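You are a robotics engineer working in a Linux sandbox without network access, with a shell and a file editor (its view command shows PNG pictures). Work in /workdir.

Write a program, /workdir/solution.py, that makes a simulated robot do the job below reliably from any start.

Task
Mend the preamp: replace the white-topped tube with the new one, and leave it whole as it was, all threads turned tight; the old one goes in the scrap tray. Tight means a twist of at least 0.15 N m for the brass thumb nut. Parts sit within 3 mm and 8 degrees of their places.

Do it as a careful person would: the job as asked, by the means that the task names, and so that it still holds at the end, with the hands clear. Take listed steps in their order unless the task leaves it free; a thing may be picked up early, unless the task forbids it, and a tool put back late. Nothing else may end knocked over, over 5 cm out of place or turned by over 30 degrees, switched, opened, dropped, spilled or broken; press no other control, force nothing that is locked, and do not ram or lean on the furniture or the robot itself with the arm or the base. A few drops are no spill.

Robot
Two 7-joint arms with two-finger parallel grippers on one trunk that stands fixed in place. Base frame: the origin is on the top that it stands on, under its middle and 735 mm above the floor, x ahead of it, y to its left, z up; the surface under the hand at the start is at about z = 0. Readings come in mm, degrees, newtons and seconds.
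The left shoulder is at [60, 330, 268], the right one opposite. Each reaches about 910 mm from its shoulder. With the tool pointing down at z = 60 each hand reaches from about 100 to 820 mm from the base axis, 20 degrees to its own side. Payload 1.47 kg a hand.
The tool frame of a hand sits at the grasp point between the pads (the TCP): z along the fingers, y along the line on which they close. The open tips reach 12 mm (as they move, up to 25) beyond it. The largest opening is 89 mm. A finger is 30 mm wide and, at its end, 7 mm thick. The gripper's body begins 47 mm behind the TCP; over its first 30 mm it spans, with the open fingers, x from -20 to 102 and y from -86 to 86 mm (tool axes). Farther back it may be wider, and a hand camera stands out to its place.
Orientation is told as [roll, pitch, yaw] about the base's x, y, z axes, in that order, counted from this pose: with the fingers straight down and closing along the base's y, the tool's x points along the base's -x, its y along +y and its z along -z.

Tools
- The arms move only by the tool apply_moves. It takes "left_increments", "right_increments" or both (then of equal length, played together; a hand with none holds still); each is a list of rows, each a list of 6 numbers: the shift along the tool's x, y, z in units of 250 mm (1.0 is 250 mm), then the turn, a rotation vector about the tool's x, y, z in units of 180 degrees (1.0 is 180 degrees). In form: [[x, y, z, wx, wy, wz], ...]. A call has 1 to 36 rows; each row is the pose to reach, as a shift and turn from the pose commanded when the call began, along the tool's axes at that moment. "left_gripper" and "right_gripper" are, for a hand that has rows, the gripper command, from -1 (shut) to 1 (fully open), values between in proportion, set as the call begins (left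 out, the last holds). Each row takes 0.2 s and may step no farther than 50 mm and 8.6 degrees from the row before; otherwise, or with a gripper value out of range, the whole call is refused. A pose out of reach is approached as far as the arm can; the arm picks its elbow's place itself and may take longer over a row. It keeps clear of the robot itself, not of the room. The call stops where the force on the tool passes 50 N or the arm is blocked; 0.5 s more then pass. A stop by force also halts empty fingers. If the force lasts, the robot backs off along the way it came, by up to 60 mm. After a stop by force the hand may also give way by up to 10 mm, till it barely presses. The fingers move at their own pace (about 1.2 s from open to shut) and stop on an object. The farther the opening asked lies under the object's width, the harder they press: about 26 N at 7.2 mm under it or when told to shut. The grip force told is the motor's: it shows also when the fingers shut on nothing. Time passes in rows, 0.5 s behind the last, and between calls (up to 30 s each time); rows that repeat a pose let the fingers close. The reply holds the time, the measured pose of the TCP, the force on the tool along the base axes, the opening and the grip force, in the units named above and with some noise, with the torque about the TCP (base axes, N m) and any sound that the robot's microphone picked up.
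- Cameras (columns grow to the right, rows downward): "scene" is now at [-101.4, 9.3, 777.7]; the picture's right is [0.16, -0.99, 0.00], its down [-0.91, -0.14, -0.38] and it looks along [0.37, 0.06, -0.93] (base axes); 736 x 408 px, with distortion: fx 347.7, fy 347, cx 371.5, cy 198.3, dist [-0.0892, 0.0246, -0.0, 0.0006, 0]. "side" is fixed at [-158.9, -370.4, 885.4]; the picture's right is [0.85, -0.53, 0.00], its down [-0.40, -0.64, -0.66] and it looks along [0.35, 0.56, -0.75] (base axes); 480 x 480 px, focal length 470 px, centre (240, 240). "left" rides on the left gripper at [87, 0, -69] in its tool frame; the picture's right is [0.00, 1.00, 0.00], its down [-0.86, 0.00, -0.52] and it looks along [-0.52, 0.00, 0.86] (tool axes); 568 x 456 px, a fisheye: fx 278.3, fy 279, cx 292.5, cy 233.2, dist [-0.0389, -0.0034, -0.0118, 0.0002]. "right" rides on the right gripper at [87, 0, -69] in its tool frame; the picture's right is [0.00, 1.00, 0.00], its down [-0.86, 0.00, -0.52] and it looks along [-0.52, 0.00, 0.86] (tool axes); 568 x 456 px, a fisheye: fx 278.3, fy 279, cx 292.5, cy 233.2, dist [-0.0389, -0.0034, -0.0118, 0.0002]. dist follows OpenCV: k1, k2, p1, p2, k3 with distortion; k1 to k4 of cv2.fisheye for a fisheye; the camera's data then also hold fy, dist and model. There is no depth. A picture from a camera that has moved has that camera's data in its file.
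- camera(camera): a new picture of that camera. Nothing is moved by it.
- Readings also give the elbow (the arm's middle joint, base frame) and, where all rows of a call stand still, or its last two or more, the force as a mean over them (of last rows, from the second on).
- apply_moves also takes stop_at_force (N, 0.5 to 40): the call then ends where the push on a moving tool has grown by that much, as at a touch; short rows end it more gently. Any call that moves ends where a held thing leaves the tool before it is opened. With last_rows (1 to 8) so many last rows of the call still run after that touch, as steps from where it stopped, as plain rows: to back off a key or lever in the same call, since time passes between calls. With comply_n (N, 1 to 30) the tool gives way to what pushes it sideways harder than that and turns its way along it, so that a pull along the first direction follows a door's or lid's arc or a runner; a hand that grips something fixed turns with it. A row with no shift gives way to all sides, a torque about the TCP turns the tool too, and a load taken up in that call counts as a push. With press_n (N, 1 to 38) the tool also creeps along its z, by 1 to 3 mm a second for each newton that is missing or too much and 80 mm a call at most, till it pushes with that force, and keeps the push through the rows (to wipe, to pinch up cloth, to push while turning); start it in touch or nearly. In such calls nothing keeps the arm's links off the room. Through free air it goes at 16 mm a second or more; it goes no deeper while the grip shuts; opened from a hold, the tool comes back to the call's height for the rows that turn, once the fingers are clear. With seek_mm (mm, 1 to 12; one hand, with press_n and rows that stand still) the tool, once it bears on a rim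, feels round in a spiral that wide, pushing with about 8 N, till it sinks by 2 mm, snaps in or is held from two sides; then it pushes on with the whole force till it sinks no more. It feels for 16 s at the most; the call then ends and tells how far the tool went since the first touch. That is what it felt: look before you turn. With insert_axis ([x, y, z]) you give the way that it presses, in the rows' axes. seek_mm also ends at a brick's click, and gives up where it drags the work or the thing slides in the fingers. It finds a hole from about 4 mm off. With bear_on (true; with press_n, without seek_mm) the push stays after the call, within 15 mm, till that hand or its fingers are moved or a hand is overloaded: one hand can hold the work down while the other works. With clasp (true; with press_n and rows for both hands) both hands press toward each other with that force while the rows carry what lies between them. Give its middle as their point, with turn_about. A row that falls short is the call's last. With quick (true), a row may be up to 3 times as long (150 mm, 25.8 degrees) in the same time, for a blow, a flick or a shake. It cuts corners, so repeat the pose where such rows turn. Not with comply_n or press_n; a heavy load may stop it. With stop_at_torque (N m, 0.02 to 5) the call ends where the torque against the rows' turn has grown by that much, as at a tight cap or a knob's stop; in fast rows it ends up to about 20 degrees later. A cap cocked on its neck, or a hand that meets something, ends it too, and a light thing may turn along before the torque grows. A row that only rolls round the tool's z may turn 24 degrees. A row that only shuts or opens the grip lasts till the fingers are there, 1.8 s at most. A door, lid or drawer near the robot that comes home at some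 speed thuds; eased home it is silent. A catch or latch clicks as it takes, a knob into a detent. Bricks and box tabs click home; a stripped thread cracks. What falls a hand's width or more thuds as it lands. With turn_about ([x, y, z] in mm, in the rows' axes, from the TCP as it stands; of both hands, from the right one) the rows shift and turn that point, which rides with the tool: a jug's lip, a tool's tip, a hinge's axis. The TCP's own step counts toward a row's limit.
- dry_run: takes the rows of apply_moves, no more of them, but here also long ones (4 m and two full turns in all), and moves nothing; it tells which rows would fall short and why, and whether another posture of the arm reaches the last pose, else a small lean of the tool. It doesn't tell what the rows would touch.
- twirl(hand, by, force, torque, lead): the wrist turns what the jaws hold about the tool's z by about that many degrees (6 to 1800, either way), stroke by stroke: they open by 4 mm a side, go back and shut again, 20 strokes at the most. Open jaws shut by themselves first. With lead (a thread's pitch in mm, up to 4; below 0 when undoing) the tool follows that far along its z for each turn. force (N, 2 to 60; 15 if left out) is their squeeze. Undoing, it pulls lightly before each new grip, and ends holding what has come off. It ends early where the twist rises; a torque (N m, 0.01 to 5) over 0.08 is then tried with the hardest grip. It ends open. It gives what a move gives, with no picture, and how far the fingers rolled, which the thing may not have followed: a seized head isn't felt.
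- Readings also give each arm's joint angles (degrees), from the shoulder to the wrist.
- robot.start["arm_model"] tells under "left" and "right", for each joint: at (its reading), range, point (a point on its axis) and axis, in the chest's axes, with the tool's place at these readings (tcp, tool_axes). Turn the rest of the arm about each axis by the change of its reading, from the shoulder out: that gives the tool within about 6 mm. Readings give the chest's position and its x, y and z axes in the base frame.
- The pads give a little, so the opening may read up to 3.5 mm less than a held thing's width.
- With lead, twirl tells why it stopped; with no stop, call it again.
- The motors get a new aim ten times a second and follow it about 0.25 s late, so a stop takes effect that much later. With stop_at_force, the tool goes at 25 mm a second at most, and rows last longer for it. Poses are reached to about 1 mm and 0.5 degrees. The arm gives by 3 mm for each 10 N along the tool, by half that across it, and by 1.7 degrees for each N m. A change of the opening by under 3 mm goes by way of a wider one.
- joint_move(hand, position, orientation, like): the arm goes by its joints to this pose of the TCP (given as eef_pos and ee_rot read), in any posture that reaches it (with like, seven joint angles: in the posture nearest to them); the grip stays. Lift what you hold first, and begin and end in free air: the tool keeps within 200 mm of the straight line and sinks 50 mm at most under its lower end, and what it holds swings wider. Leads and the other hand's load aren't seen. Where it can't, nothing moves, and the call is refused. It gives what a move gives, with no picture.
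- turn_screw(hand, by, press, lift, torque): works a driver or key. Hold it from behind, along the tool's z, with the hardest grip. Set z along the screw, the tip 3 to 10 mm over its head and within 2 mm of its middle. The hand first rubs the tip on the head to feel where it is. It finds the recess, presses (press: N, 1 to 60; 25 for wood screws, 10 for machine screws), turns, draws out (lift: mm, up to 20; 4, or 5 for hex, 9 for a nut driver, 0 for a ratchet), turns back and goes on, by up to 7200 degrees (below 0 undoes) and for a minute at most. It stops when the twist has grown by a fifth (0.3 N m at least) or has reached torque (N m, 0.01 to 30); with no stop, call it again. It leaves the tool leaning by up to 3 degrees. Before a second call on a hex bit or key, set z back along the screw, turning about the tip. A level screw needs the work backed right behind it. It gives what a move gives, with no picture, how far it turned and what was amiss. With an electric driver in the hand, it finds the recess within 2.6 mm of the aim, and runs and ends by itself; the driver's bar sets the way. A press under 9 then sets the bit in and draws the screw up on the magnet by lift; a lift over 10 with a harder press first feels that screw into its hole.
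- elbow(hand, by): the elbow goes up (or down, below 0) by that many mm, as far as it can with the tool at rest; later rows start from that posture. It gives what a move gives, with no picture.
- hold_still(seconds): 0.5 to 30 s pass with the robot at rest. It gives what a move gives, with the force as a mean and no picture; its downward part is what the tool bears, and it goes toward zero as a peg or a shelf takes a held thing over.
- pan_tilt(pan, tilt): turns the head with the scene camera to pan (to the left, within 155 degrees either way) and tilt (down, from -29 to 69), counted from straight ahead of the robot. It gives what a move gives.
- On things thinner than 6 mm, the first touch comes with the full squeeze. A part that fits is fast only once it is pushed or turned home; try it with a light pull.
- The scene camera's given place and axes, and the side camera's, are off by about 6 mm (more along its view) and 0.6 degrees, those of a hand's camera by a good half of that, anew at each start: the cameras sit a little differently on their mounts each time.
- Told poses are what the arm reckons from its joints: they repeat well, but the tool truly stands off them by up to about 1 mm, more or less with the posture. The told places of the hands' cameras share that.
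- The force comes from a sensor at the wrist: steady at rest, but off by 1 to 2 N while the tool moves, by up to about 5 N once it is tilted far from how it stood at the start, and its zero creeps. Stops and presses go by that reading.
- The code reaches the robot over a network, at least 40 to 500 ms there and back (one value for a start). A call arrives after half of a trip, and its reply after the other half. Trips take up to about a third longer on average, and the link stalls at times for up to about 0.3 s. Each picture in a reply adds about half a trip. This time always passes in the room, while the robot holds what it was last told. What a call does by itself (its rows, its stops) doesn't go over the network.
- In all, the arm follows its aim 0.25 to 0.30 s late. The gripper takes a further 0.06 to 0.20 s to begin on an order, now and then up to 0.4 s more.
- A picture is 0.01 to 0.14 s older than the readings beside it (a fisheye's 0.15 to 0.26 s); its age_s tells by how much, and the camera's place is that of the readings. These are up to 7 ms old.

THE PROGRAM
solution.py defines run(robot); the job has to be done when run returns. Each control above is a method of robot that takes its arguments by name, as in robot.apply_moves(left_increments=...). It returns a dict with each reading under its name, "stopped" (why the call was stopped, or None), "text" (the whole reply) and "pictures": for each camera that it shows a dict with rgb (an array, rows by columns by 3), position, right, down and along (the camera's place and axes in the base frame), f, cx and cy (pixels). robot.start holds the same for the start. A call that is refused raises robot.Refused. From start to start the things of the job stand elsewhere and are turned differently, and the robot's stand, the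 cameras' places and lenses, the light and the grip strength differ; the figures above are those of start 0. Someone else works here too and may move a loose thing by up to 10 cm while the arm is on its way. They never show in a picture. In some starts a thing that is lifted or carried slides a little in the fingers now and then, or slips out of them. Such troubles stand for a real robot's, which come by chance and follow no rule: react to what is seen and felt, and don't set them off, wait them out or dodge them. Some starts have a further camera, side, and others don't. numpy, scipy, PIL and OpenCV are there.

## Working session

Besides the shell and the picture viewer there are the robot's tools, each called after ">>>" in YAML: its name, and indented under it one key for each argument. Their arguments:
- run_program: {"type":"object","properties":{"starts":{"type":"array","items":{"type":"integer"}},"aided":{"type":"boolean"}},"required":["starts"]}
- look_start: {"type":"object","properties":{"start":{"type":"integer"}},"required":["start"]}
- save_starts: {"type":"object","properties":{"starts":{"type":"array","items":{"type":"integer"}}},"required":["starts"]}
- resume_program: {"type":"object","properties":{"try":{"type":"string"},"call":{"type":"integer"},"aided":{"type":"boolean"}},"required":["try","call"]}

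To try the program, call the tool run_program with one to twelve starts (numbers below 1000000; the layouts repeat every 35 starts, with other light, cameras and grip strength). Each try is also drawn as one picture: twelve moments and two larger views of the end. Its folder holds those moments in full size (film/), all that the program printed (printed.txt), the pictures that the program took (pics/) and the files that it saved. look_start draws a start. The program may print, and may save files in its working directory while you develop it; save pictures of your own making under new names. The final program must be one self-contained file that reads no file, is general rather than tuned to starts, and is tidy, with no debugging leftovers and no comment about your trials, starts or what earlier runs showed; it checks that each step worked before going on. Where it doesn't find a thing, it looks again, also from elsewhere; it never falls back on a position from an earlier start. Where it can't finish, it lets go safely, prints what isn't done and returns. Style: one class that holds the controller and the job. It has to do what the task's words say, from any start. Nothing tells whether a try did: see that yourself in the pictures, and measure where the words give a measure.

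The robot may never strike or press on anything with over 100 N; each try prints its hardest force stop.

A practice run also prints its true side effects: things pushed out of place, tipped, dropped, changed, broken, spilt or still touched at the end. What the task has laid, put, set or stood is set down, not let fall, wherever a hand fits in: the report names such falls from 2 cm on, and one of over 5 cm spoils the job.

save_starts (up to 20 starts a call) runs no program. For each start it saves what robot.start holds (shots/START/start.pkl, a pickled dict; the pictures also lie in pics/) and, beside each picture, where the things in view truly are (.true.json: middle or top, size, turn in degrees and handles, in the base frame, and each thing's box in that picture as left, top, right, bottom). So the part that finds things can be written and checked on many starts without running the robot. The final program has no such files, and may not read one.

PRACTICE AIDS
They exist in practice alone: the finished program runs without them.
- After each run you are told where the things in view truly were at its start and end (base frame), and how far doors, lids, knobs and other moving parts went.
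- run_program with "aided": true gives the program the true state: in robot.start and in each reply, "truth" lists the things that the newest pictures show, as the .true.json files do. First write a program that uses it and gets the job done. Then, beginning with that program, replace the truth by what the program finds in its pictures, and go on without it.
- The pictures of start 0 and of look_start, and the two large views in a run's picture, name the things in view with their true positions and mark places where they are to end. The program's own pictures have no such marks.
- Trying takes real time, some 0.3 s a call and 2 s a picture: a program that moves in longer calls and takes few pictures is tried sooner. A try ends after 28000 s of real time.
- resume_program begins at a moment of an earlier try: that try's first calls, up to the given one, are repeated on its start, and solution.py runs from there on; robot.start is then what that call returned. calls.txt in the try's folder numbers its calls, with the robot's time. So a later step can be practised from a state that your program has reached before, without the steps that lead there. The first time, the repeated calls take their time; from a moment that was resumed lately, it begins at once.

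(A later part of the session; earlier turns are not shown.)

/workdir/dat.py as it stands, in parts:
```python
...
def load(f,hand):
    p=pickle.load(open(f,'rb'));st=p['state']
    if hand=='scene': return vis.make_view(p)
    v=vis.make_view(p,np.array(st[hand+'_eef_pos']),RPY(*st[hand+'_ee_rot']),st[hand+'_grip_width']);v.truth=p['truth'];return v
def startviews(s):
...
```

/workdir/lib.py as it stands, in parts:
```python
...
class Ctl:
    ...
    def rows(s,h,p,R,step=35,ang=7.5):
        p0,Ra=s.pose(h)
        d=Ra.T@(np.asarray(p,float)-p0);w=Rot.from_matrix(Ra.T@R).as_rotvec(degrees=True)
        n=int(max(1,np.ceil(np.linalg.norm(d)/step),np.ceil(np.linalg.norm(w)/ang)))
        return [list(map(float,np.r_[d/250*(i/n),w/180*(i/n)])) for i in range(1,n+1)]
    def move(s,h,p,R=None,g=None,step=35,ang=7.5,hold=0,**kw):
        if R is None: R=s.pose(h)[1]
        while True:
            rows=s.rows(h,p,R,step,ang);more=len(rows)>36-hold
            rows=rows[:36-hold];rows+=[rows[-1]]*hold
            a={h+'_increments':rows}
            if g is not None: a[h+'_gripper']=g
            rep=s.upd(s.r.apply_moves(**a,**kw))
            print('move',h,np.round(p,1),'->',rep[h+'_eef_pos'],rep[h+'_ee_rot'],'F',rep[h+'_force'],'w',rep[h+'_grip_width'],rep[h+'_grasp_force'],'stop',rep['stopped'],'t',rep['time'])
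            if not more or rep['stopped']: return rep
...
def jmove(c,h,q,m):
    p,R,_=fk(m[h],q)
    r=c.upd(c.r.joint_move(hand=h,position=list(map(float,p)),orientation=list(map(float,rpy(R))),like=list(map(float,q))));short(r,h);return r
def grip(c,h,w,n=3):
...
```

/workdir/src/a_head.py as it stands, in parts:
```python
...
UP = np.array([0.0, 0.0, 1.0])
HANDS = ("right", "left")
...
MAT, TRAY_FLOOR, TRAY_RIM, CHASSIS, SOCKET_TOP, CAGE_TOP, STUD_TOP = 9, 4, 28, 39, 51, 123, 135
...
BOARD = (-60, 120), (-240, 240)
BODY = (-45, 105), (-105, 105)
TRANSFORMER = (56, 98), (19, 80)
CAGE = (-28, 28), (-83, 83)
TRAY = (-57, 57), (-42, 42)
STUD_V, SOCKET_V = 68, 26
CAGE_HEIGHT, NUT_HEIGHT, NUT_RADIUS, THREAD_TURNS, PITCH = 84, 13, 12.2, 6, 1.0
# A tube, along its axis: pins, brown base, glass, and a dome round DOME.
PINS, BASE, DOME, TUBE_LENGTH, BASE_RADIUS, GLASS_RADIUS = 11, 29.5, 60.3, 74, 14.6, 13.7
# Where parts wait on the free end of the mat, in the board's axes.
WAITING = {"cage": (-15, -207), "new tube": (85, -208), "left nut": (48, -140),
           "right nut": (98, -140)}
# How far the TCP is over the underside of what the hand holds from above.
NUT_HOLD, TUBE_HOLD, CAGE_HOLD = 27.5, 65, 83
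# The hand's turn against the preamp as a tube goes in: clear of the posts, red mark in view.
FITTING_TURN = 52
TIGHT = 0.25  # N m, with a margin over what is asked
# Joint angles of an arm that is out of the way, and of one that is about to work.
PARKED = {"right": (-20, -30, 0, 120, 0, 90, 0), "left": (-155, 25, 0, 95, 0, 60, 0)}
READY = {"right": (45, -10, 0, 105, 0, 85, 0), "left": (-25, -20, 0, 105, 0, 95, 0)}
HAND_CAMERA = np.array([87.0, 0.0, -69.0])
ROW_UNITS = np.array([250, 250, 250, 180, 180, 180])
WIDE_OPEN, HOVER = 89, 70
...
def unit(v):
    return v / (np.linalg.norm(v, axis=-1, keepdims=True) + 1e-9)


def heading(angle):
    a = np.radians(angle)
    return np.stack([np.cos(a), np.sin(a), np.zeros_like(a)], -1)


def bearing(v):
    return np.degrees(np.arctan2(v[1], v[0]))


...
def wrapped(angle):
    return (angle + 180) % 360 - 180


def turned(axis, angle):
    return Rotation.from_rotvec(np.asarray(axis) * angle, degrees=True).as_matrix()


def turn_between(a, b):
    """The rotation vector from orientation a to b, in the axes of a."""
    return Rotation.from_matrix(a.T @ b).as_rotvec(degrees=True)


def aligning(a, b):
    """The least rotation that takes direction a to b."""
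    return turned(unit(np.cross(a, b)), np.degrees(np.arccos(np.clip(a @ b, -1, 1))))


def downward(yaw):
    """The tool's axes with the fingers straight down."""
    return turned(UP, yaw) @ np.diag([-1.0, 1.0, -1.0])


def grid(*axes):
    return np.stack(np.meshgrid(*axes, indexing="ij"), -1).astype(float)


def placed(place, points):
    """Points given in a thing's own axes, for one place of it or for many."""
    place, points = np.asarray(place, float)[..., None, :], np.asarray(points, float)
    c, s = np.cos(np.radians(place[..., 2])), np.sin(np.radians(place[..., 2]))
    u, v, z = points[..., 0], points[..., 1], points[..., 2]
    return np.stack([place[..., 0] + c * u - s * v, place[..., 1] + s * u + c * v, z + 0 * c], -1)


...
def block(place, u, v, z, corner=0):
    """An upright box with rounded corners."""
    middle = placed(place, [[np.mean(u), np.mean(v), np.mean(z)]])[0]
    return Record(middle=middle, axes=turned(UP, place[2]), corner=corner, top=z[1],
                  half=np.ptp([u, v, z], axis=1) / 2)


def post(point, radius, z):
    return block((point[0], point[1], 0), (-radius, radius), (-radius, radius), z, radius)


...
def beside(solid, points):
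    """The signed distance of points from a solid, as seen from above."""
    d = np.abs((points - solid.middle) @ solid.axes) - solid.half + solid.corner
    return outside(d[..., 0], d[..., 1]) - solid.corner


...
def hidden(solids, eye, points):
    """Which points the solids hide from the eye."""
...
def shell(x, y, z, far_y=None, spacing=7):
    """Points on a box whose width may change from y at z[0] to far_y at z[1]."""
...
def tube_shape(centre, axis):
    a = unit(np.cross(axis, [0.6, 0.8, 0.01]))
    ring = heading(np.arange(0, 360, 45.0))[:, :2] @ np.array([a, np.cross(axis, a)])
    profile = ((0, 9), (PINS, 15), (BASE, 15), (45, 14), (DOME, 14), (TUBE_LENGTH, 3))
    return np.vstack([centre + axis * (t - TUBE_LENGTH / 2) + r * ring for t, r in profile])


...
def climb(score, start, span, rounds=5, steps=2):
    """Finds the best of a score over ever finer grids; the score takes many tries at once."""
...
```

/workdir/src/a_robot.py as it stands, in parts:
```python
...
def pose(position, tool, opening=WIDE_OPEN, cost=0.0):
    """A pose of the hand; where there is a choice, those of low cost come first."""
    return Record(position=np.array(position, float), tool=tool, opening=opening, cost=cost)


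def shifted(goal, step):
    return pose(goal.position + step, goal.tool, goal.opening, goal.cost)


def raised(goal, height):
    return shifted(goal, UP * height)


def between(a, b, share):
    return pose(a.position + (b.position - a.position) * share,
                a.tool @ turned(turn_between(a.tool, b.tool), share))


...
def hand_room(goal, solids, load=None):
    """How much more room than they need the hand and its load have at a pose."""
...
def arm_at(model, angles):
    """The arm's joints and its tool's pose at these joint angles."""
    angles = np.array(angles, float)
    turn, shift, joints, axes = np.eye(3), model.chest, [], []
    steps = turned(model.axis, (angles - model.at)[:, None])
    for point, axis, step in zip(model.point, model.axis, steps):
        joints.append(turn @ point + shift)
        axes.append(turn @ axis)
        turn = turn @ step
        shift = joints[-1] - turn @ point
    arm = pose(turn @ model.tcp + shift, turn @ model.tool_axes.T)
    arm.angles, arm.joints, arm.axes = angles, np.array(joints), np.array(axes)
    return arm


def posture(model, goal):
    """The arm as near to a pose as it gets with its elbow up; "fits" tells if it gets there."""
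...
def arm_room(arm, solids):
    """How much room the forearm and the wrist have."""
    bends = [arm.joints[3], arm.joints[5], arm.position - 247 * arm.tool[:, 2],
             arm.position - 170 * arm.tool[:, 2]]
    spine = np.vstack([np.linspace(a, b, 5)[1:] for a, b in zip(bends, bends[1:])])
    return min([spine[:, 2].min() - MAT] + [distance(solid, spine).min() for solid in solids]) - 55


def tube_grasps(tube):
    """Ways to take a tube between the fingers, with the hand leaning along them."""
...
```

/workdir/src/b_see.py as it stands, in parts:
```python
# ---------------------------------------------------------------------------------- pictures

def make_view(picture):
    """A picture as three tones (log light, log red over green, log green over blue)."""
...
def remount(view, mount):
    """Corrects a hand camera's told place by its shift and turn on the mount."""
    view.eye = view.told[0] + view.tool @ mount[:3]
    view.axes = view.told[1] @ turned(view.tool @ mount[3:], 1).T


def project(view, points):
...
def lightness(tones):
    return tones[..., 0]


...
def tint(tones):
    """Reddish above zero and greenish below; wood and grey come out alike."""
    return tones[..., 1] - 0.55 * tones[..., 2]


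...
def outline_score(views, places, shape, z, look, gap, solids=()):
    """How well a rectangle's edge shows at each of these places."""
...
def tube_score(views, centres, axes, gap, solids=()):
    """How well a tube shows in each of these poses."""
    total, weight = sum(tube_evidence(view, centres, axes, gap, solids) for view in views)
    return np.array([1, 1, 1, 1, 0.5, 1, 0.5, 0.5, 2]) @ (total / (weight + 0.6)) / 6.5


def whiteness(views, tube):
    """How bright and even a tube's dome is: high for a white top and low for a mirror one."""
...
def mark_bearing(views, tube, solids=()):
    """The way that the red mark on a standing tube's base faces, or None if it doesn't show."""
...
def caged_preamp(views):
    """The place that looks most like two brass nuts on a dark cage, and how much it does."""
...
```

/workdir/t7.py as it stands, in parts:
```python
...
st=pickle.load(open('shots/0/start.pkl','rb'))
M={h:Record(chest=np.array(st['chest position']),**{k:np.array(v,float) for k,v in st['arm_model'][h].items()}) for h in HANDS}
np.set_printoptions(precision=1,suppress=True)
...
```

```bash
cd /workdir && cat > src/c_job.py <<'E'
# ---------------------------------------------------------------------------------- the job

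class PreampRepair:
    """Drives one arm at a time, keeps track of where things are, and does the job.

    A step that finds something amiss raises RuntimeError. It is then begun again, from a new look.
    """

    def __init__(self, robot):
        self.robot, self.readings = robot, dict(robot.start)
        self.models = {hand: Record(chest=np.array(robot.start["chest position"], float),
                                    **{key: np.array(value, float) for key, value in told.items()})
                       for hand, told in robot.start["arm_model"].items()}
        self.mounts = {hand: np.zeros(6) for hand in HANDS}
        self.hand = self.aim = self.held = None
        self.preamp = self.board = self.socket = None
        # What is on the preamp, with its v; which tube is the old one is settled on sight.
        self.fitted = {"cage": 0, "left nut": STUD_V, "right nut": -STUD_V,
                       "old tube": -SOCKET_V, "other tube": SOCKET_V}
        self.loose = {}  # the solids of things that lie about
        self.last_seen = {}
        self.first_looks = [self.view(*item) for item in robot.start["pictures"].items()]

    def run(self):
        steps = [("find the preamp and the tray", self.survey),
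                 ("stand the new tube ready", self.ready_tube),
                 ("take off the left nut", partial(self.remove_nut, "left nut")),
                 ("take off the right nut", partial(self.remove_nut, "right nut")),
                 ("take off the cage", self.remove_cage),
                 ("put the old tube in the tray", self.scrap_tube),
                 ("fit the new tube", self.fit_tube),
                 ("put the cage back", self.fit_cage),
                 ("tighten the right nut", partial(self.fit_nut, "right nut", -STUD_V)),
                 ("tighten the left nut", partial(self.fit_nut, "left nut", STUD_V)),
                 ("move the hands clear", self.withdraw)]
        for done, (words, step) in enumerate(steps):
            if not any(self.attempt(words, step) or self.recover() for _ in range(5)):
                self.attempt("move the hands clear", self.withdraw)
                print("Not done:", "; ".join(words for words, _ in steps[done:-1] or steps[-1:]))
                return
        print("The preamp is mended.")

    def attempt(self, words, step):
        try:
            step()
        except (RuntimeError, self.robot.Refused) as trouble:
            print(f"Trying to {words}: {trouble}")
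            return False
        return True

    def recover(self):
        """Leaves the hand empty and in free air."""
        if self.held:
            self.attempt(f"set the {self.held.name} down", self.set_aside)
        if self.hand and not self.held:
            self.attempt("draw back", self.release)

    # ------------------------------------------------------------------------------ moving

    def call(self, control, **arguments):
        reply = getattr(self.robot, control)(**arguments)
        self.readings.update(reply)
        return reply

    def reading(self, name, hand=None):
        return np.array(self.readings[f"{hand or self.hand}_{name}"], float)

    def measured(self, hand=None):
        turn = Rotation.from_euler("xyz", self.reading("ee_rot", hand), degrees=True).as_matrix()
        return pose(self.reading("eef_pos", hand), turn @ downward(0),
                    float(self.reading("grip_width", hand)))

    def increments(self, rows):
        return {f"{self.hand}_increments": (np.array(rows) / ROW_UNITS).tolist()}

    def rows_to(self, path):
        return [np.r_[(goal.position - self.aim.position) @ self.aim.tool,
                      turn_between(self.aim.tool, goal.tool)] for goal in path]

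    def play(self, rows, **options):
        """Plays rows of mm and degrees, and tells whether something stopped them."""
        reply = self.call("apply_moves", **self.increments(rows), **options)
        if reply["stopped"] or "press_n" in options:
            self.aim = self.measured()
        else:
            self.aim = pose(self.aim.position + self.aim.tool @ rows[-1][:3],
                            self.aim.tool @ turned(rows[-1][3:], 1))
        if self.held and self.reading("grip_width") < self.held.width - 5:
            name, self.held = self.held.name, None
            self.last_seen[name] = self.aim.position * [1, 1, 0] + [0, 0, 30]
            raise RuntimeError(f"the {name} slipped out")
        return bool(reply["stopped"])

    def follow(self, *path, pace=45, **options):
        """Goes through poses in straight steps, and tells whether something stopped the hand."""
        steps = []
        for a, b in zip((self.aim,) + path, path):
            count = int(max(np.linalg.norm(b.position - a.position) / pace,
                            np.linalg.norm(turn_between(a.tool, b.tool)) / 7.5)) + 1
            steps += [between(a, b, (i + 1) / count) for i in range(count)]
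        return any(self.play(self.rows_to(steps[i:i + 22]), **options) for i in range(0, len(steps), 22))

    def move(self, *path, **options):
        """A move through free air, which has to arrive."""
        if self.follow(*path, path[-1], **options):
            raise RuntimeError(f"the hand was stopped ({self.readings['stopped']})")
        now = self.measured()
        if (np.linalg.norm(now.position - self.aim.position) > 6
                or np.linalg.norm(turn_between(now.tool, self.aim.tool)) > 4):
            self.aim = now
            raise RuntimeError("the arm fell short")
        self.aim = between(self.aim, now, 0.5)

    def grip(self, opening):
        self.play(np.zeros((1, 6)), **{f"{self.hand}_gripper": 2 * opening / WIDE_OPEN - 1})

    def shut_on(self, name, width):
        self.grip(0)
        if abs(self.reading("grip_width") - width) > 3.5:
            raise RuntimeError(f"the fingers missed the {name}")

    def twist(self, angle, lead=0, pace=22.5, **options):
        """Rolls the hand, clockwise from above, and sinks it by lead for each full turn."""
        shares = np.linspace(0, 1, int(np.ceil(abs(angle) / pace)) + 1)[1:, None]
        return self.play(shares * [0, 0, lead * angle / 360, 0, 0, angle], **options)

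    def swing_to(self, hand, angles):
        goal = arm_at(self.models[hand], angles)
        turn = Rotation.from_matrix(goal.tool @ downward(0)).as_euler("xyz", degrees=True)
        self.call("joint_move", hand=hand, position=goal.position.tolist(), orientation=turn.tolist(),
                  like=list(angles))
        if np.linalg.norm(self.measured(hand).position - goal.position) > 30:
            raise RuntimeError(f"the {hand} arm didn't get out of the way")

    def use(self, hand):
        """Makes this hand the working one, with the other one parked."""
        if hand != self.hand:
            if self.hand:
                self.withdraw()
            self.hand, other = None, HANDS[1 - HANDS.index(hand)]
            self.swing_to(other, PARKED[other])
            self.swing_to(hand, READY[hand])
            self.hand, self.aim = hand, self.measured(hand)

    def withdraw(self):
        self.approach([arm_at(self.models[self.hand], READY[self.hand])], 0)

    def solids(self, *without):
        """What stands on the table, as boxes with rounded corners."""
        preamp, board = self.preamp, self.board
        things = dict(self.loose)
        for name, v in self.fitted.items():
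            point = self.on_preamp(v, 0)
            things[name] = (block(preamp, *CAGE, (CHASSIS, CAGE_TOP)) if name == "cage" else
                            post(point, 13, (CAGE_TOP, CAGE_TOP + NUT_HEIGHT)) if "nut" in name else
                            post(point, 15, (CHASSIS, CHASSIS + TUBE_LENGTH)))
        return ([solid for name, solid in things.items() if name not in without]
                + [block(preamp, *BODY, (MAT, CHASSIS)), block(preamp, *TRANSFORMER, (CHASSIS, 76)),
                   block(preamp, *CAPACITORS, (CHASSIS, 76), 12), block(preamp, *KNOBS, (MAT, 34))]
                + [post(self.on_preamp(v, 0), 4, (CHASSIS, CAGE_TOP)) for v in (STUD_V, -STUD_V)]
                + [post(ring, 20, (MAT, 24)) for ring in placed(board, RING_STANDS)]
                + [block(board, (140 + 40 * k, 400), (-330, 260), (0, 55 + 55 * k)) for k in range(5)]
                + [post(model.point[0], 63, (0, 330)) for model in self.models.values()]
                + [block((0, 0, 0), (-55, 75), (-45, 45), (0, 130), 30), post((-25, 0), 40, (0, 700))])

    def on_preamp(self, v, z):
        return placed(self.preamp, [[0, v, z]])[0]

    def workable(self, goals, without=(), height=HOVER, load=None, hand=None):
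        """Those poses that the hand can sink to from a height, the cheapest and roomiest first."""
        solids, model, rated = self.solids(*without), self.models[hand or self.hand], []
        for goal in goals:
            room = 12
            for lift in sorted({0, height / 2, height}):
                if room > 0:
                    room = min(room, hand_room(raised(goal, lift), solids, load))
            if room > 0:
                rated.append(pose(goal.position, goal.tool, goal.opening, goal.cost + 12 - room))
        for goal in sorted(rated, key=lambda goal: goal.cost):
            arms = (posture(model, raised(goal, lift)) for lift in {0, height})
            if all(arm.fits and arm_room(arm, solids) > 0 for arm in arms):
                yield goal

    def route(self, goal):
        """A clear way to a pose, over the things if need be; None if there is none."""
        model, solids, load = self.models[self.hand], self.solids(), self.held and self.held.points
        opening = max(float(self.reading("grip_width")), 0 if self.held else goal.opening)

        def room(at):
            return min(hand_room(pose(at.position, at.tool, opening), solids, load), arm_room(at, solids))

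        for height in (0, 140, 180, 220, 260, 300):
            ends = [raised(end, max(height - end.position[2], 0)) for end in (self.aim, goal)]
            a, b = (posture(model, end) for end in ends)
            count = int(max(np.abs(b.angles - a.angles).max() / 7,
                            np.linalg.norm(b.position - a.position) / 35))
            path = [arm_at(model, angles) for angles in np.linspace(a.angles, b.angles, count + 2)]
            need = min(15, min(room(a), room(b)) - 1) if height < 300 else 2
            if b.fits and need > 0 and min(map(room, path)) > need:
                return ends[:height > 0] + path[1:-1] + ends[1:] + [goal][:height > 0]
        return None

    def approach(self, goals, height=HOVER):
        """Takes the hand to a height over the first of these poses that it can get to."""
        for goal in islice(goals, 10):
            path = self.route(raised(goal, height))
            if path:
                sketch = path[:-2:len(path) // 30 + 1] + path[-2:] + [goal]
                verdict = self.robot.dry_run(**self.increments(self.rows_to(sketch)))["text"]
                if "fall short" not in verdict:
                    if not self.held and abs(self.reading("grip_width") - goal.opening) > 3:
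                        self.grip(goal.opening)
                    self.move(*path)
                    return goal
        raise RuntimeError("there is no clear way for the arm")

    def touch_down(self, goal, beyond=12):
        """Lowers the hand till it meets something, and tells how far over the goal that is."""
        if not self.follow(raised(goal, 7), pace=5, stop_at_force=5):
            self.follow(raised(goal, -beyond), pace=2, stop_at_force=4)
        return self.measured().position[2] - goal.position[2]

    def feel_into(self, goal, force):
        """Lowers what the hand holds onto its seat, and feels for the way in if it stands proud."""
        if self.touch_down(goal, 3) > 30:
            raise RuntimeError(f"something is in the way of the {self.held.name}")
        self.play(np.zeros((10, 6)), press_n=force, seek_mm=4)
        return self.measured().position[2] - goal.position[2]

    def sink_to(self, goal):
        self.follow(goal, pace=5, stop_at_force=8)
        if self.measured().position[2] > goal.position[2] + 3:
            raise RuntimeError("the open fingers met something")

    def lift(self, name, points):
        """Lifts the thing that the fingers have shut on; points outline it where it stands."""
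        grasp = self.measured()
        self.held = Record(name=name, width=grasp.opening, points=(points - grasp.position) @ grasp.tool)
        self.loose.pop(name, None)
        self.fitted.pop(name, None)
        start = self.aim
        self.move(raised(start, 16), pace=4)
        self.move(raised(start, HOVER), pace=20)

    def release(self):
        opening = float(self.reading("grip_width"))
        if self.held or self.reading("grasp_force") > 5:
            self.held = None
            self.grip(min(max(opening, 15) + 12, WIDE_OPEN))
        self.move(raised(self.aim, np.clip(260 - self.aim.position[2], 0, HOVER)), pace=20)

    # ------------------------------------------------------------------------------ seeing

    def view(self, camera, picture):
        view = make_view(picture)
        if camera in HANDS:
            hand = self.measured(camera)
            view.tool = hand.tool
            remount(view, self.mounts[camera])
            blank_hand(view, hand)
        coarse = view.tones[::4, ::4]
        view.cast, view.level = np.nanmedian(tint(coarse)), np.nanpercentile(lightness(coarse), 60)
        return view

    def look(self, camera=None):
        camera = camera or self.hand
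        if camera in HANDS:
            self.play(np.zeros((1, 6)))  # A picture is a little older than the readings.
        return self.view(camera, self.robot.camera(camera=camera)["pictures"][camera])

    def inspect(self, point, apart=90, stances=CLOSE_UP, without=()):
        """Pictures of a point from several sides, at least so many degrees apart."""
        solids, goals, chosen = self.solids(*without), [], []
        for cost, (back, height) in enumerate(stances):
            for side in range(0, 360, 15):
                goal = pose(point + heading(side) * back + UP * height, downward(side - 180), cost=4 * cost)
                if not hidden(solids, goal.position + goal.tool @ HAND_CAMERA, point):
                    goals.append(goal)
        while goal := next(self.workable(goals, height=0), None):
            chosen.append(goal)
            goals = [other for other in goals
                     if np.linalg.norm(turn_between(goal.tool, other.tool)) > apart - 1]
        chosen.sort(key=lambda goal: posture(self.models[self.hand], goal).angles[6],
                    reverse=bool(self.reading("joint angles")[6] > 0))
        views = []
        for goal in chosen:
            if self.route(goal) and self.attempt("look from one side", partial(self.approach, [goal], 0)):
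                views.append(self.look())
        if not views:
            raise RuntimeError("there is no place to look from")
        return views

    def overview(self):
        return self.inspect(self.on_preamp(0, CAGE_TOP + NUT_HEIGHT + 2), stances=FROM_ABOVE)

    def calibrate(self, views):
        """Finds the preamp's place and the camera's seat on the hand that fit all views of the nuts."""
        tops, sightings = [[0, v, CAGE_TOP + NUT_HEIGHT] for v in (-STUD_V, STUD_V)], []
        for view in views:
            for k, guess in enumerate(placed(self.preamp, tops)):
                top, score = fit_nut([view], guess, (15, 15, 0))
                if score > 0.35:
                    sightings.append((view, k, project(view, top)))
        if min(sum(k == nut for _, k, _ in sightings) for nut in (0, 1)) < 2:
            self.first_looks += views
            raise RuntimeError("the nuts don't show")

        def misfit(x):
            for view in views:
                remount(view, x[:6])
            nuts = placed(x[6:], tops)
            return np.concatenate([(project(view, nuts[k]) - pixel) / 0.7 for view, k, pixel in sightings]
                                  + [x[:3] / 3, x[3:6] / 0.3])

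        def slopes(x):
            return np.stack([(misfit(x + step) - misfit(x - step)) / 0.1 for step in np.eye(9) * 0.05], 1)

        best = least_squares(misfit, np.r_[self.mounts[self.hand], self.preamp], slopes, loss="soft_l1").x
        if np.median(np.abs(misfit(best))) > 2:
            raise RuntimeError("the views of the nuts don't agree")
        self.mounts[self.hand], self.preamp = best[:6], best[6:]

    def check_preamp(self, views):
        """Follows the preamp, should it have been pushed."""
        solids = [solid for solid in self.solids() if solid.top > CHASSIS + 1]
        caged = "cage" in self.fitted

        def score(places, gap):
            return preamp_score(views, places, gap, caged, solids)

        place, value = fit_place(score, self.preamp, (8, 8, 3))
        if value < 0.25:
            place, value = fit_place(score, self.preamp, (110, 110, 30))
        if value < 0.25:
            raise RuntimeError("the preamp doesn't show")
        self.preamp = place

    def floor(self, points):
        """The height of what a loose thing would rest on at these points."""
        floors = [block(self.board, *BOARD, (0, MAT)), block(self.preamp, *BODY, (0, CHASSIS))]
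        if "cage" in self.fitted:
            floors.append(block(self.preamp, *CAGE, (0, CAGE_TOP)))
        heights = [solid.top * (beside(solid, points) < 0) for solid in floors]
        for name, solid in self.loose.items():
            if name in ("cage", "tray"):
                heights.append((solid.top if name == "cage" else TRAY_FLOOR) * (beside(solid, points) < 0))
        return np.max(heights, 0)

    def spot(self, name, views, around, reach):
        """The named loose thing, if the views show it within reach of a point; else None."""
        self.loose.pop(name, None)
        solids = self.solids(name, "tray")
        if name == "tray":
            found = spot_tray(views, around, reach)
        elif name == "cage":
            found = spot_cage(views, around, reach, self.preamp[2], self.floor)
        elif "nut" in name:
            found = spot_nut(views, around, reach, self.floor, solids)
        else:
            found = spot_tube(views, around, reach, self.floor, solids)
        if found:
            self.loose[name], self.last_seen[name] = found.solid, found.centre
        return found

    def find(self, name, apart=120):
        """Looks at a loose thing from near by: where it was last, else wherever it shows from above."""
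        for _ in range(4):
            point = self.last_seen.get(name)
            if point is not None:
                self.use(self.hand_for(name, point))
                views = self.inspect(point, apart, without=[name])
                found = self.spot(name, views, point, 25) or self.spot(name, views, point, 140)
                if found and np.linalg.norm((found.centre - point)[:2]) < 35:
                    found.views = views
                    return found
                if found:
                    continue
            for hand in HANDS:
                self.use(hand)
                if self.spot(name, self.overview(), self.board, 520):
                    break
            else:
                break
        raise RuntimeError(f"the {name} isn't to be seen")

    def hand_for(self, name, point):
        far = np.linalg.norm((point - self.models["right"].point[0])[:2]) > 620
        return "left" if far and "tube" in name else "right"

    # ------------------------------------------------------------------------------ carrying

    def spots_on_mat(self, name):
        """Where a thing may wait on the free end of the mat, its own place first."""
        others = grid(np.arange(-35, 106, 20), np.arange(-215, -134, 20)).reshape(-1, 2)
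        spots = sorted([WAITING[name], *others], key=lambda spot: np.hypot(*(spot - np.array(WAITING[name]))))
        return placed(self.board, np.c_[spots, np.full(len(spots), MAT)])

    def drops(self, name, tool, load, spots, hand=None):
        """Workable poses that stand a load, upright with the tool like this, on one of the spots."""
        points = load @ tool.T
        foot = np.r_[points[:, :2].mean(0), points[:, 2].min()]
        turns = [0] if name == "cage" else np.arange(-180, 180, 15)
        opening = 75 if name == "cage" else 42
        return chain.from_iterable(
            self.workable([pose(spot - turned(UP, turn) @ foot, turned(UP, turn) @ tool, opening, abs(turn) / 90)
                           for turn in turns], [name, "tray"], load=load, hand=hand) for spot in spots)

    def set_aside(self):
        """Stands what the hand holds on the mat."""
        self.move(raised(self.aim, np.clip(CAGE_TOP + 110 - self.aim.position[2], 0, 20)), pace=10)
        name, tool = self.held.name, self.held.upright if "tube" in self.held.name else self.aim.tool
        self.put(self.approach(self.drops(name, tool, self.held.points, self.spots_on_mat(name))))

    def put(self, goal):
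        name = self.held.name
        if not -11 < self.touch_down(goal) < 25:
            raise RuntimeError(f"the {name} didn't meet the ground where it should")
        points = self.aim.position + self.held.points @ self.aim.tool.T
        self.last_seen[name] = (points.min(0) + points.max(0)) / 2
        self.loose[name] = block((0, 0, 0), *np.c_[points.min(0), points.max(0)], 12 * (name != "cage"))
        self.release()

    def take_tube(self, name, tube, grasp, ends_on):
        """Goes for a tube, sees that it is still there, and lifts it; ends_on is its axis to be."""
        solids = self.solids(name, "tray")
        view = self.look()
        centre, score = climb(lambda c: tube_score([view], c, np.tile(tube.axis, (len(c), 1)), 1.5, solids),
                              tube.centre, (2, 2, 0), 2)
        if score < 0.12:
            raise RuntimeError(f"the {name} isn't where it was")
        self.sink_to(grasp)
        self.shut_on(name, 27)
        self.lift(name, tube_shape(tube.centre, tube.axis))
        self.held.upright = aligning(tube.axis, ends_on) @ grasp.tool

    def fetch_tube(self, name, tube, spots):
        """Lifts a tube with a hand and a grasp that can stand it on one of the spots, or else lay it there."""
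        shape, level = tube_shape(tube.centre, tube.axis), unit(tube.axis * [1, 1, 0])

        def grasps(hand, ends_on):
            for grasp in self.workable(tube_grasps(tube), [name, "tray"], hand=hand):
                tool, load = aligning(tube.axis, ends_on) @ grasp.tool, (shape - grasp.position) @ grasp.tool
                if tool[2, 2] < -0.45 and any(self.drops(name, tool, load, spots[:4], hand)):
                    yield grasp

        plans = []
        for extra, ends_on in ((0, UP), (14, level))[:1 + bool(level.any())]:
            for hand in HANDS[:1 if name in self.fitted else 2]:
                if best := next(grasps(hand, ends_on), None):
                    plans.append((best.cost + extra + 2 * (hand != self.hand), hand, ends_on))
        for _, hand, ends_on in sorted(plans, key=lambda plan: plan[0]):
            self.use(hand)
            try:
                grasp = self.approach(grasps(hand, ends_on))
            except RuntimeError:
                continue
            return self.take_tube(name, tube, grasp, ends_on)
        raise RuntimeError(f"neither hand can get at the {name}")

    # ------------------------------------------------------------------------------ the steps

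    def survey(self):
        self.preamp, score = caged_preamp(self.first_looks)
        self.board = self.preamp
        if score < 0.4:
            for hand in HANDS:
                self.use(hand)
                self.first_looks += [self.look(), self.look("scene")]
            raise RuntimeError("the preamp doesn't show")
        views = []
        for hand in ("left", "right"):
            self.use(hand)
            overview = self.overview()
            self.calibrate(overview)
            views += overview
        solids = self.solids()
        self.board, _ = fit_place(lambda places, gap: outline_score(
            views, places, BOARD, MAT, greyness, gap, solids), self.preamp, (8, 8, 2))
        self.spot("tray", views, self.board, 700)
        self.spot("new tube", views, self.board, 520)
        if "tray" not in self.loose:
            self.find("tray")

    def ready_tube(self):
        """Gets the new tube to stand on the free end of the mat, and returns it."""
        name = "new tube"
        for _ in range(4):
            tube, spots = self.find(name, 90), self.spots_on_mat(name)
            if tube.axis[2] == 1 and np.linalg.norm((spots - tube.centre)[:, :2], axis=1).min() < 15:
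                if "cage" not in self.fitted or np.linalg.norm((spots[0] - tube.centre)[:2]) < 25:
                    return tube
            self.fetch_tube(name, tube, spots)
            self.set_aside()
        raise RuntimeError("the new tube won't stay standing")

    def grip_nut_on_stud(self, name, v, turn):
        """Centres the hand on a nut by two opposite views, and shuts it at one end of a stroke.

        Returns the height of the nut's top. A stroke is half a turn, with the camera off the left arm.
        """
        self.use("right")
        guess = self.on_preamp(v, CAGE_TOP + NUT_HEIGHT + 3)
        middle = bearing(guess - self.models["right"].point[0]) - 230
        views = []
        for yaw in (middle - turn / 2, middle + turn / 2):
            self.approach([pose(guess + UP * 55, downward(yaw), 45)], 0)
            views.append(self.look())
        top, score = fit_nut(views, guess, (12, 12, 6))
        if score < 0.35:
            self.check_preamp(self.overview())
            raise RuntimeError(f"the {name} isn't on its stud")
        grasp = pose(top + UP * (NUT_HOLD - NUT_HEIGHT + 0.5), downward(middle + turn / 2))
        self.move(raised(grasp, 30))
        self.sink_to(grasp)
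        self.shut_on(name, 24)
        return top[2]

    def regrip(self, name, angle):
        self.grip(34)
        self.twist(angle)
        idle = self.reading("moment")[2]
        self.shut_on(name, 24)
        return idle

    def remove_nut(self, name):
        if name not in self.fitted:
            self.take_nut(name)
            return self.set_aside()
        top = self.grip_nut_on_stud(name, self.fitted[name], -180)
        for stroke in range(4 * THREAD_TURNS):
            self.twist(-180, PITCH)
            if (stroke + 1) / 2 * PITCH + top - CAGE_TOP - NUT_HEIGHT > THREAD_TURNS * PITCH:
                start = self.aim
                if not self.follow(raised(start, 5), pace=1, stop_at_force=5):
                    self.lift(name, self.nut_points())
                    return self.set_aside()
                self.follow(start)
            self.regrip(name, 180)
        raise RuntimeError(f"the {name} doesn't come off")

    def nut_points(self):
        """The outline of a nut that the fingers hold from above."""
        return self.measured().position + [0, 0, -NUT_HOLD] + np.vstack(
            [NUT_RADIUS * heading(np.arange(0, 360, 45)) + UP * z for z in (0, NUT_HEIGHT)])

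    def take_nut(self, name):
        nut = self.find(name)
        grasp = self.approach(self.workable(
            [pose(nut.centre + UP * (NUT_HOLD - NUT_HEIGHT), downward(yaw), 40) for yaw in range(0, 360, 15)],
            [name]))
        top, score = fit_nut([self.look()], nut.centre, (3, 3, 0))
        if score < 0.3:
            raise RuntimeError(f"the {name} isn't where it was")
        self.sink_to(shifted(grasp, (top - nut.centre) / 2))
        self.shut_on(name, 24)
        self.lift(name, self.nut_points())

    def take_cage(self, place, top):
        grasp = self.approach([pose((*place[:2], top - CAGE_HEIGHT + CAGE_HOLD), downward(place[2] - 90), 78)])
        view = self.look()
        if cage_score([view], [place], top, 2)[0] < 0.3:
            raise RuntimeError("the cage isn't where it was")
        self.sink_to(grasp)
        self.shut_on("cage", 56)
        self.lift("cage", placed(place, shell(*CAGE, (top - CAGE_HEIGHT, top), spacing=14)))
        self.move(raised(grasp, CAGE_HEIGHT + 35), pace=20)

    def take_loose_cage(self):
        cage = self.find("cage")
        self.take_cage(cage.place, cage.centre[2])

    def remove_cage(self):
        if "cage" in self.fitted:
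            self.check_preamp(self.inspect(self.on_preamp(0, CAGE_TOP + 2), 120, FROM_ABOVE))
            self.take_cage(self.preamp, CAGE_TOP)
        elif "cage" not in self.loose:
            self.take_loose_cage()
        if self.held:
            self.set_aside()

    def fitted_tube(self, v):
        return Record(centre=self.on_preamp(v, CHASSIS + 1 + TUBE_LENGTH / 2), axis=UP)

    def inspect_open_preamp(self):
        views = self.inspect(self.on_preamp(0, STUD_TOP), 90, FROM_ABOVE)
        self.check_preamp(views)
        return views

    def scrap_tube(self):
        name = "old tube"
        if name in self.fitted:
            views = self.inspect_open_preamp()
            white = {v: whiteness(views, self.fitted_tube(v)) for v in (-SOCKET_V, SOCKET_V)}
            if not np.ptp(list(white.values())) > 0.15:
                raise RuntimeError("neither tube's top is plainly white")
            self.socket = max(white, key=white.get)
            self.fitted.update({name: self.socket, "other tube": -self.socket})
            tube = self.fitted_tube(self.socket)
        else:
            tube = self.find(name, 90)
            if beside(self.find("tray").solid, tube.centre) < -5:
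                return
        self.fetch_tube(name, tube, self.spots_in_tray())
        for _ in range(3):
            expected = self.last_seen["tray"]
            goal = self.approach(self.drops(name, self.held.upright, self.held.points, self.spots_in_tray()))
            tray = self.spot("tray", [self.look()], expected, 160)
            if tray is None:
                self.set_aside()
                raise RuntimeError("the tray isn't where it was")
            if np.linalg.norm(tray.centre - expected) < 8:
                break
        self.put(goal)
        tube = self.spot(name, self.inspect(self.last_seen[name], 120, without=[name, "tray"]),
                         self.last_seen[name], 110)
        if tube and beside(self.loose["tray"], tube.centre) > -5:
            raise RuntimeError("the old tube is beside the tray")

    def spots_in_tray(self):
        tray = self.loose["tray"]
        spots = grid([-30, -15, 0, 15, 30], [0], [TRAY_FLOOR - tray.middle[2]]).reshape(-1, 3)
        return tray.middle + spots[np.argsort(np.abs(spots[:, 0]))] @ tray.axes.T

    def fit_tube(self):
        if "new tube" not in self.fitted:
            self.insert_tube()
        for _ in range(4):
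            views, tube = self.inspect_open_preamp(), self.fitted_tube(self.socket)
            solids = self.solids("new tube")
            tube.centre, score = fit_tube(views, tube, (2, 2, 0), solids)
            mark = mark_bearing(views, tube, solids)
            if score < 0.2 or mark is None:
                raise RuntimeError("the new tube doesn't show in its socket")
            askew = wrapped(mark - self.preamp[2] - 180)
            if abs(askew) < 4:
                return
            self.sink_to(self.approach(
                [pose(self.on_preamp(self.socket, CHASSIS + 1 + TUBE_HOLD), downward(self.preamp[2] + askew - 90), 42)]))
            self.shut_on("new tube", 27)
            self.twist(askew, pace=3, stop_at_torque=0.15)
            self.release()
        raise RuntimeError("the new tube sits askew")

    def insert_tube(self):
        name = "new tube"
        tube = self.ready_tube()
        solids = self.solids(name)
        mark = mark_bearing(tube.views, tube, solids)
        if mark is None:
            mark = mark_bearing(self.inspect(tube.centre, 45, without=[name]), tube, solids)
        if mark is None:
            raise RuntimeError("the new tube's red mark doesn't show")
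        hold = tube.centre + UP * (TUBE_HOLD - TUBE_LENGTH / 2)
        grasp = self.approach(self.workable(
            [pose(hold, downward(mark - 180 + turn), 45, cost) for turn, cost in FITTING_TURNS], [name]))
        self.take_tube(name, tube, grasp, UP)
        seat = self.on_preamp(self.socket, CHASSIS + 1 + TUBE_HOLD)
        goal = pose(seat, turned(UP, self.preamp[2] + 180 - mark) @ grasp.tool, 27)
        self.approach([goal], 100)
        hand, view = self.measured(), self.look()
        tube = Record(centre=hand.position - UP * (TUBE_HOLD - TUBE_LENGTH / 2), axis=UP)
        tube.centre, score = fit_tube([view], tube, (3, 3, 3))
        mark = mark_bearing([view], tube)
        if score < 0.15 or mark is None:
            raise RuntimeError("the new tube has shifted in the fingers")
        turn = turned(UP, wrapped(self.preamp[2] + 180 - mark))
        goal = pose(self.fitted_tube(self.socket).centre + turn @ (hand.position - tube.centre), turn @ hand.tool)
        self.move(raised(goal, 100))
        if self.feel_into(goal, 20) > 4:
            raise RuntimeError("the new tube's pins don't go in")
        start = self.aim
        if not self.follow(raised(start, 7), pace=1, stop_at_force=3):
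            raise RuntimeError("the new tube isn't fast in its socket")
        self.play(np.zeros((5, 6)), press_n=15)
        self.fitted[name] = self.socket
        self.release()

    def fit_cage(self):
        if "cage" not in self.fitted:
            self.take_loose_cage()
            goal = pose(self.on_preamp(0, CHASSIS + CAGE_HOLD), downward(self.preamp[2] - 90))
            self.approach([goal], CAGE_HEIGHT + 35)
            hand, view = self.measured(), self.look()
            top = hand.position[2] - CAGE_HOLD + CAGE_HEIGHT
            place, score = climb(lambda places: cage_score([view], places, top, 1),
                                 (*hand.position[:2], self.preamp[2]), (0, 6, 0), 4, 4)
            if score > 0.3:
                goal = shifted(goal, np.r_[hand.position[:2] - place[:2], 0])
                self.move(raised(goal, CAGE_HEIGHT + 35))
            if self.touch_down(raised(goal, STUD_TOP - CAGE_TOP), 0) > 20:
                self.move(raised(goal, CAGE_HEIGHT + 35), pace=10)
                raise RuntimeError("the cage doesn't go over the tubes")
            if self.feel_into(goal, 8) > 6:
                self.move(raised(goal, CAGE_HEIGHT + 35), pace=10)
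                raise RuntimeError("the cage doesn't go over its studs")
            self.fitted["cage"] = 0
            self.release()
        self.check_preamp(self.inspect(self.on_preamp(0, CAGE_TOP + 2), 120, FROM_ABOVE))

    def fit_nut(self, name, v):
        if name not in self.fitted:
            self.take_nut(name)
            seat = self.on_preamp(v, CAGE_TOP + THREAD_TURNS * PITCH + NUT_HOLD)
            goal = self.approach([pose(seat, downward(self.preamp[2] - 180))], 40)
            if self.feel_into(goal, 5) > 3:
                raise RuntimeError(f"the {name} doesn't go over its stud")
            self.fitted[name] = v
            self.release()
        self.grip_nut_on_stud(name, v, 180)
        idle = []
        for _ in range(4 * THREAD_TURNS):
            if self.twist(180, PITCH, 15, stop_at_torque=0.12) and self.turn_tight(np.mean(idle or [0])):
                break
            middle = bearing(self.aim.position - self.models["right"].point[0]) - 230
            idle.append(self.regrip(name, -((middle + 90 - bearing(-self.aim.tool[:, 0]) + 45) % 360 - 45)))
        else:
            raise RuntimeError(f"the {name} doesn't get tight")
        height = self.measured().position[2]
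        self.release()

    def turn_tight(self, idle):
        """Turns on in small steps till the nut holds against the twist asked for."""
        for _ in range(12):
            twists = [self.reading("moment")[2]]
            for _ in range(3):
                self.play(np.zeros((1, 6)))
                twists.append(self.reading("moment")[2])
            twist = np.mean(twists) - idle
            if twist > TIGHT:
                return True
            if twist < 0.05:
                return False
            self.twist(np.clip((TIGHT + 0.03 - twist) / 0.0125, 2, 6), pace=2)
        return False


def run(robot):
    PreampRepair(robot).run()
E
python3 - <<'E'
s=open('/workdir/src/a_head.py').read()
s=s.replace('''TRANSFORMER = (56, 98), (19, 80)
''','''TRANSFORMER = (56, 98), (19, 80)
CAPACITORS = (65, 89), (-81, -18)
KNOBS = (-58, -45), (-82, 82)
RING_STANDS = (-15, 180, 0), (75, 180, 0)
''')
s=s.replace('''           "right nut": (98, -140)}''','''           "right nut": (98, -140), "old tube": (85, -208)}''')
s=s.replace('''# The hand's turn against the preamp as a tube goes in: clear of the posts, red mark in view.
FITTING_TURN = 52
''','''# The hand's turns against the preamp as a tube goes in (clear of the posts, with the red mark in
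# view), and their costs.
FITTING_TURNS = (-52, 0), (45, 3)
# How far back from a point and how high over it the hand is held to look at it, best first.
CLOSE_UP = (90, 100), (40, 120), (90, 160), (0, 160), (-50, 190)
FROM_ABOVE = (20, 85), (0, 120), (-40, 130), (60, 130)
''')
open('/workdir/src/a_head.py','w').write(s)
E
grep -h "moment" runs/017_start0/printed.txt | head -2 | cut -c1-300; tail -22 runs/018_start0/printed.txt | cut -c1-200
```

```text
time: 707.5 | right_eef_pos: [193.6, 217.4, 155.9] | right_ee_rot: [0.4, 0.1, -89.8] | right_force: [1.0, 0.3, 0.3] | right_mean force: [0.14, -0.65, 3.77] | right_moment: [-0.01, 0.02, 0.03] | right_grip_width: 23.3 | right_grasp_force: 25.8 | right_joint angles: [81.9, 21.6, -6.3, 101.1, 2.3, 57.2
left_eef_pos: [-467.9, 577.5, 160.5]
left_ee_rot: [0.0, 0.1, -25.1]
left_force: [-0.6, -0.7, 0.2]
left_mean force: [-0.61, -0.69, 0.14]
left_moment: [0.09, -0.06, 0.0]
left_grip_width: 88.8
left_grasp_force: 0.1
left_joint angles: [-150.6, 25.1, -5.1, 94.9, 2.6, 60.0, -1.7]
left_elbow: [-92.1, 410.1, 510.9]
right_eef_pos: [194.0, 217.2, 149.4]
right_ee_rot: [0.3, 0.2, -119.6]
right_force: [0.1, 0.2, 0.1]
right_mean force: [0.06, 0.35, -0.03]
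right_moment: [0.0, 0.02, 0.33]
right_grip_width: 23.3
right_grasp_force: 25.4
right_joint angles: [82.3, 22.1, -6.8, 101.4, 2.6, 56.6, 14.2]
right_elbow: [87.1, -174.1, 520.0]
right joints allow a turn about the tool's z of: [170.0, -200.0]
chest position: [0.1, -0.0, 267.9]
chest axes: [[1.0, 0.0, 0.0], [0.0, 1.0, 0.0], [0.0, 0.0, 1.0]]
head pan, tilt: [20.0, 68.8]
```

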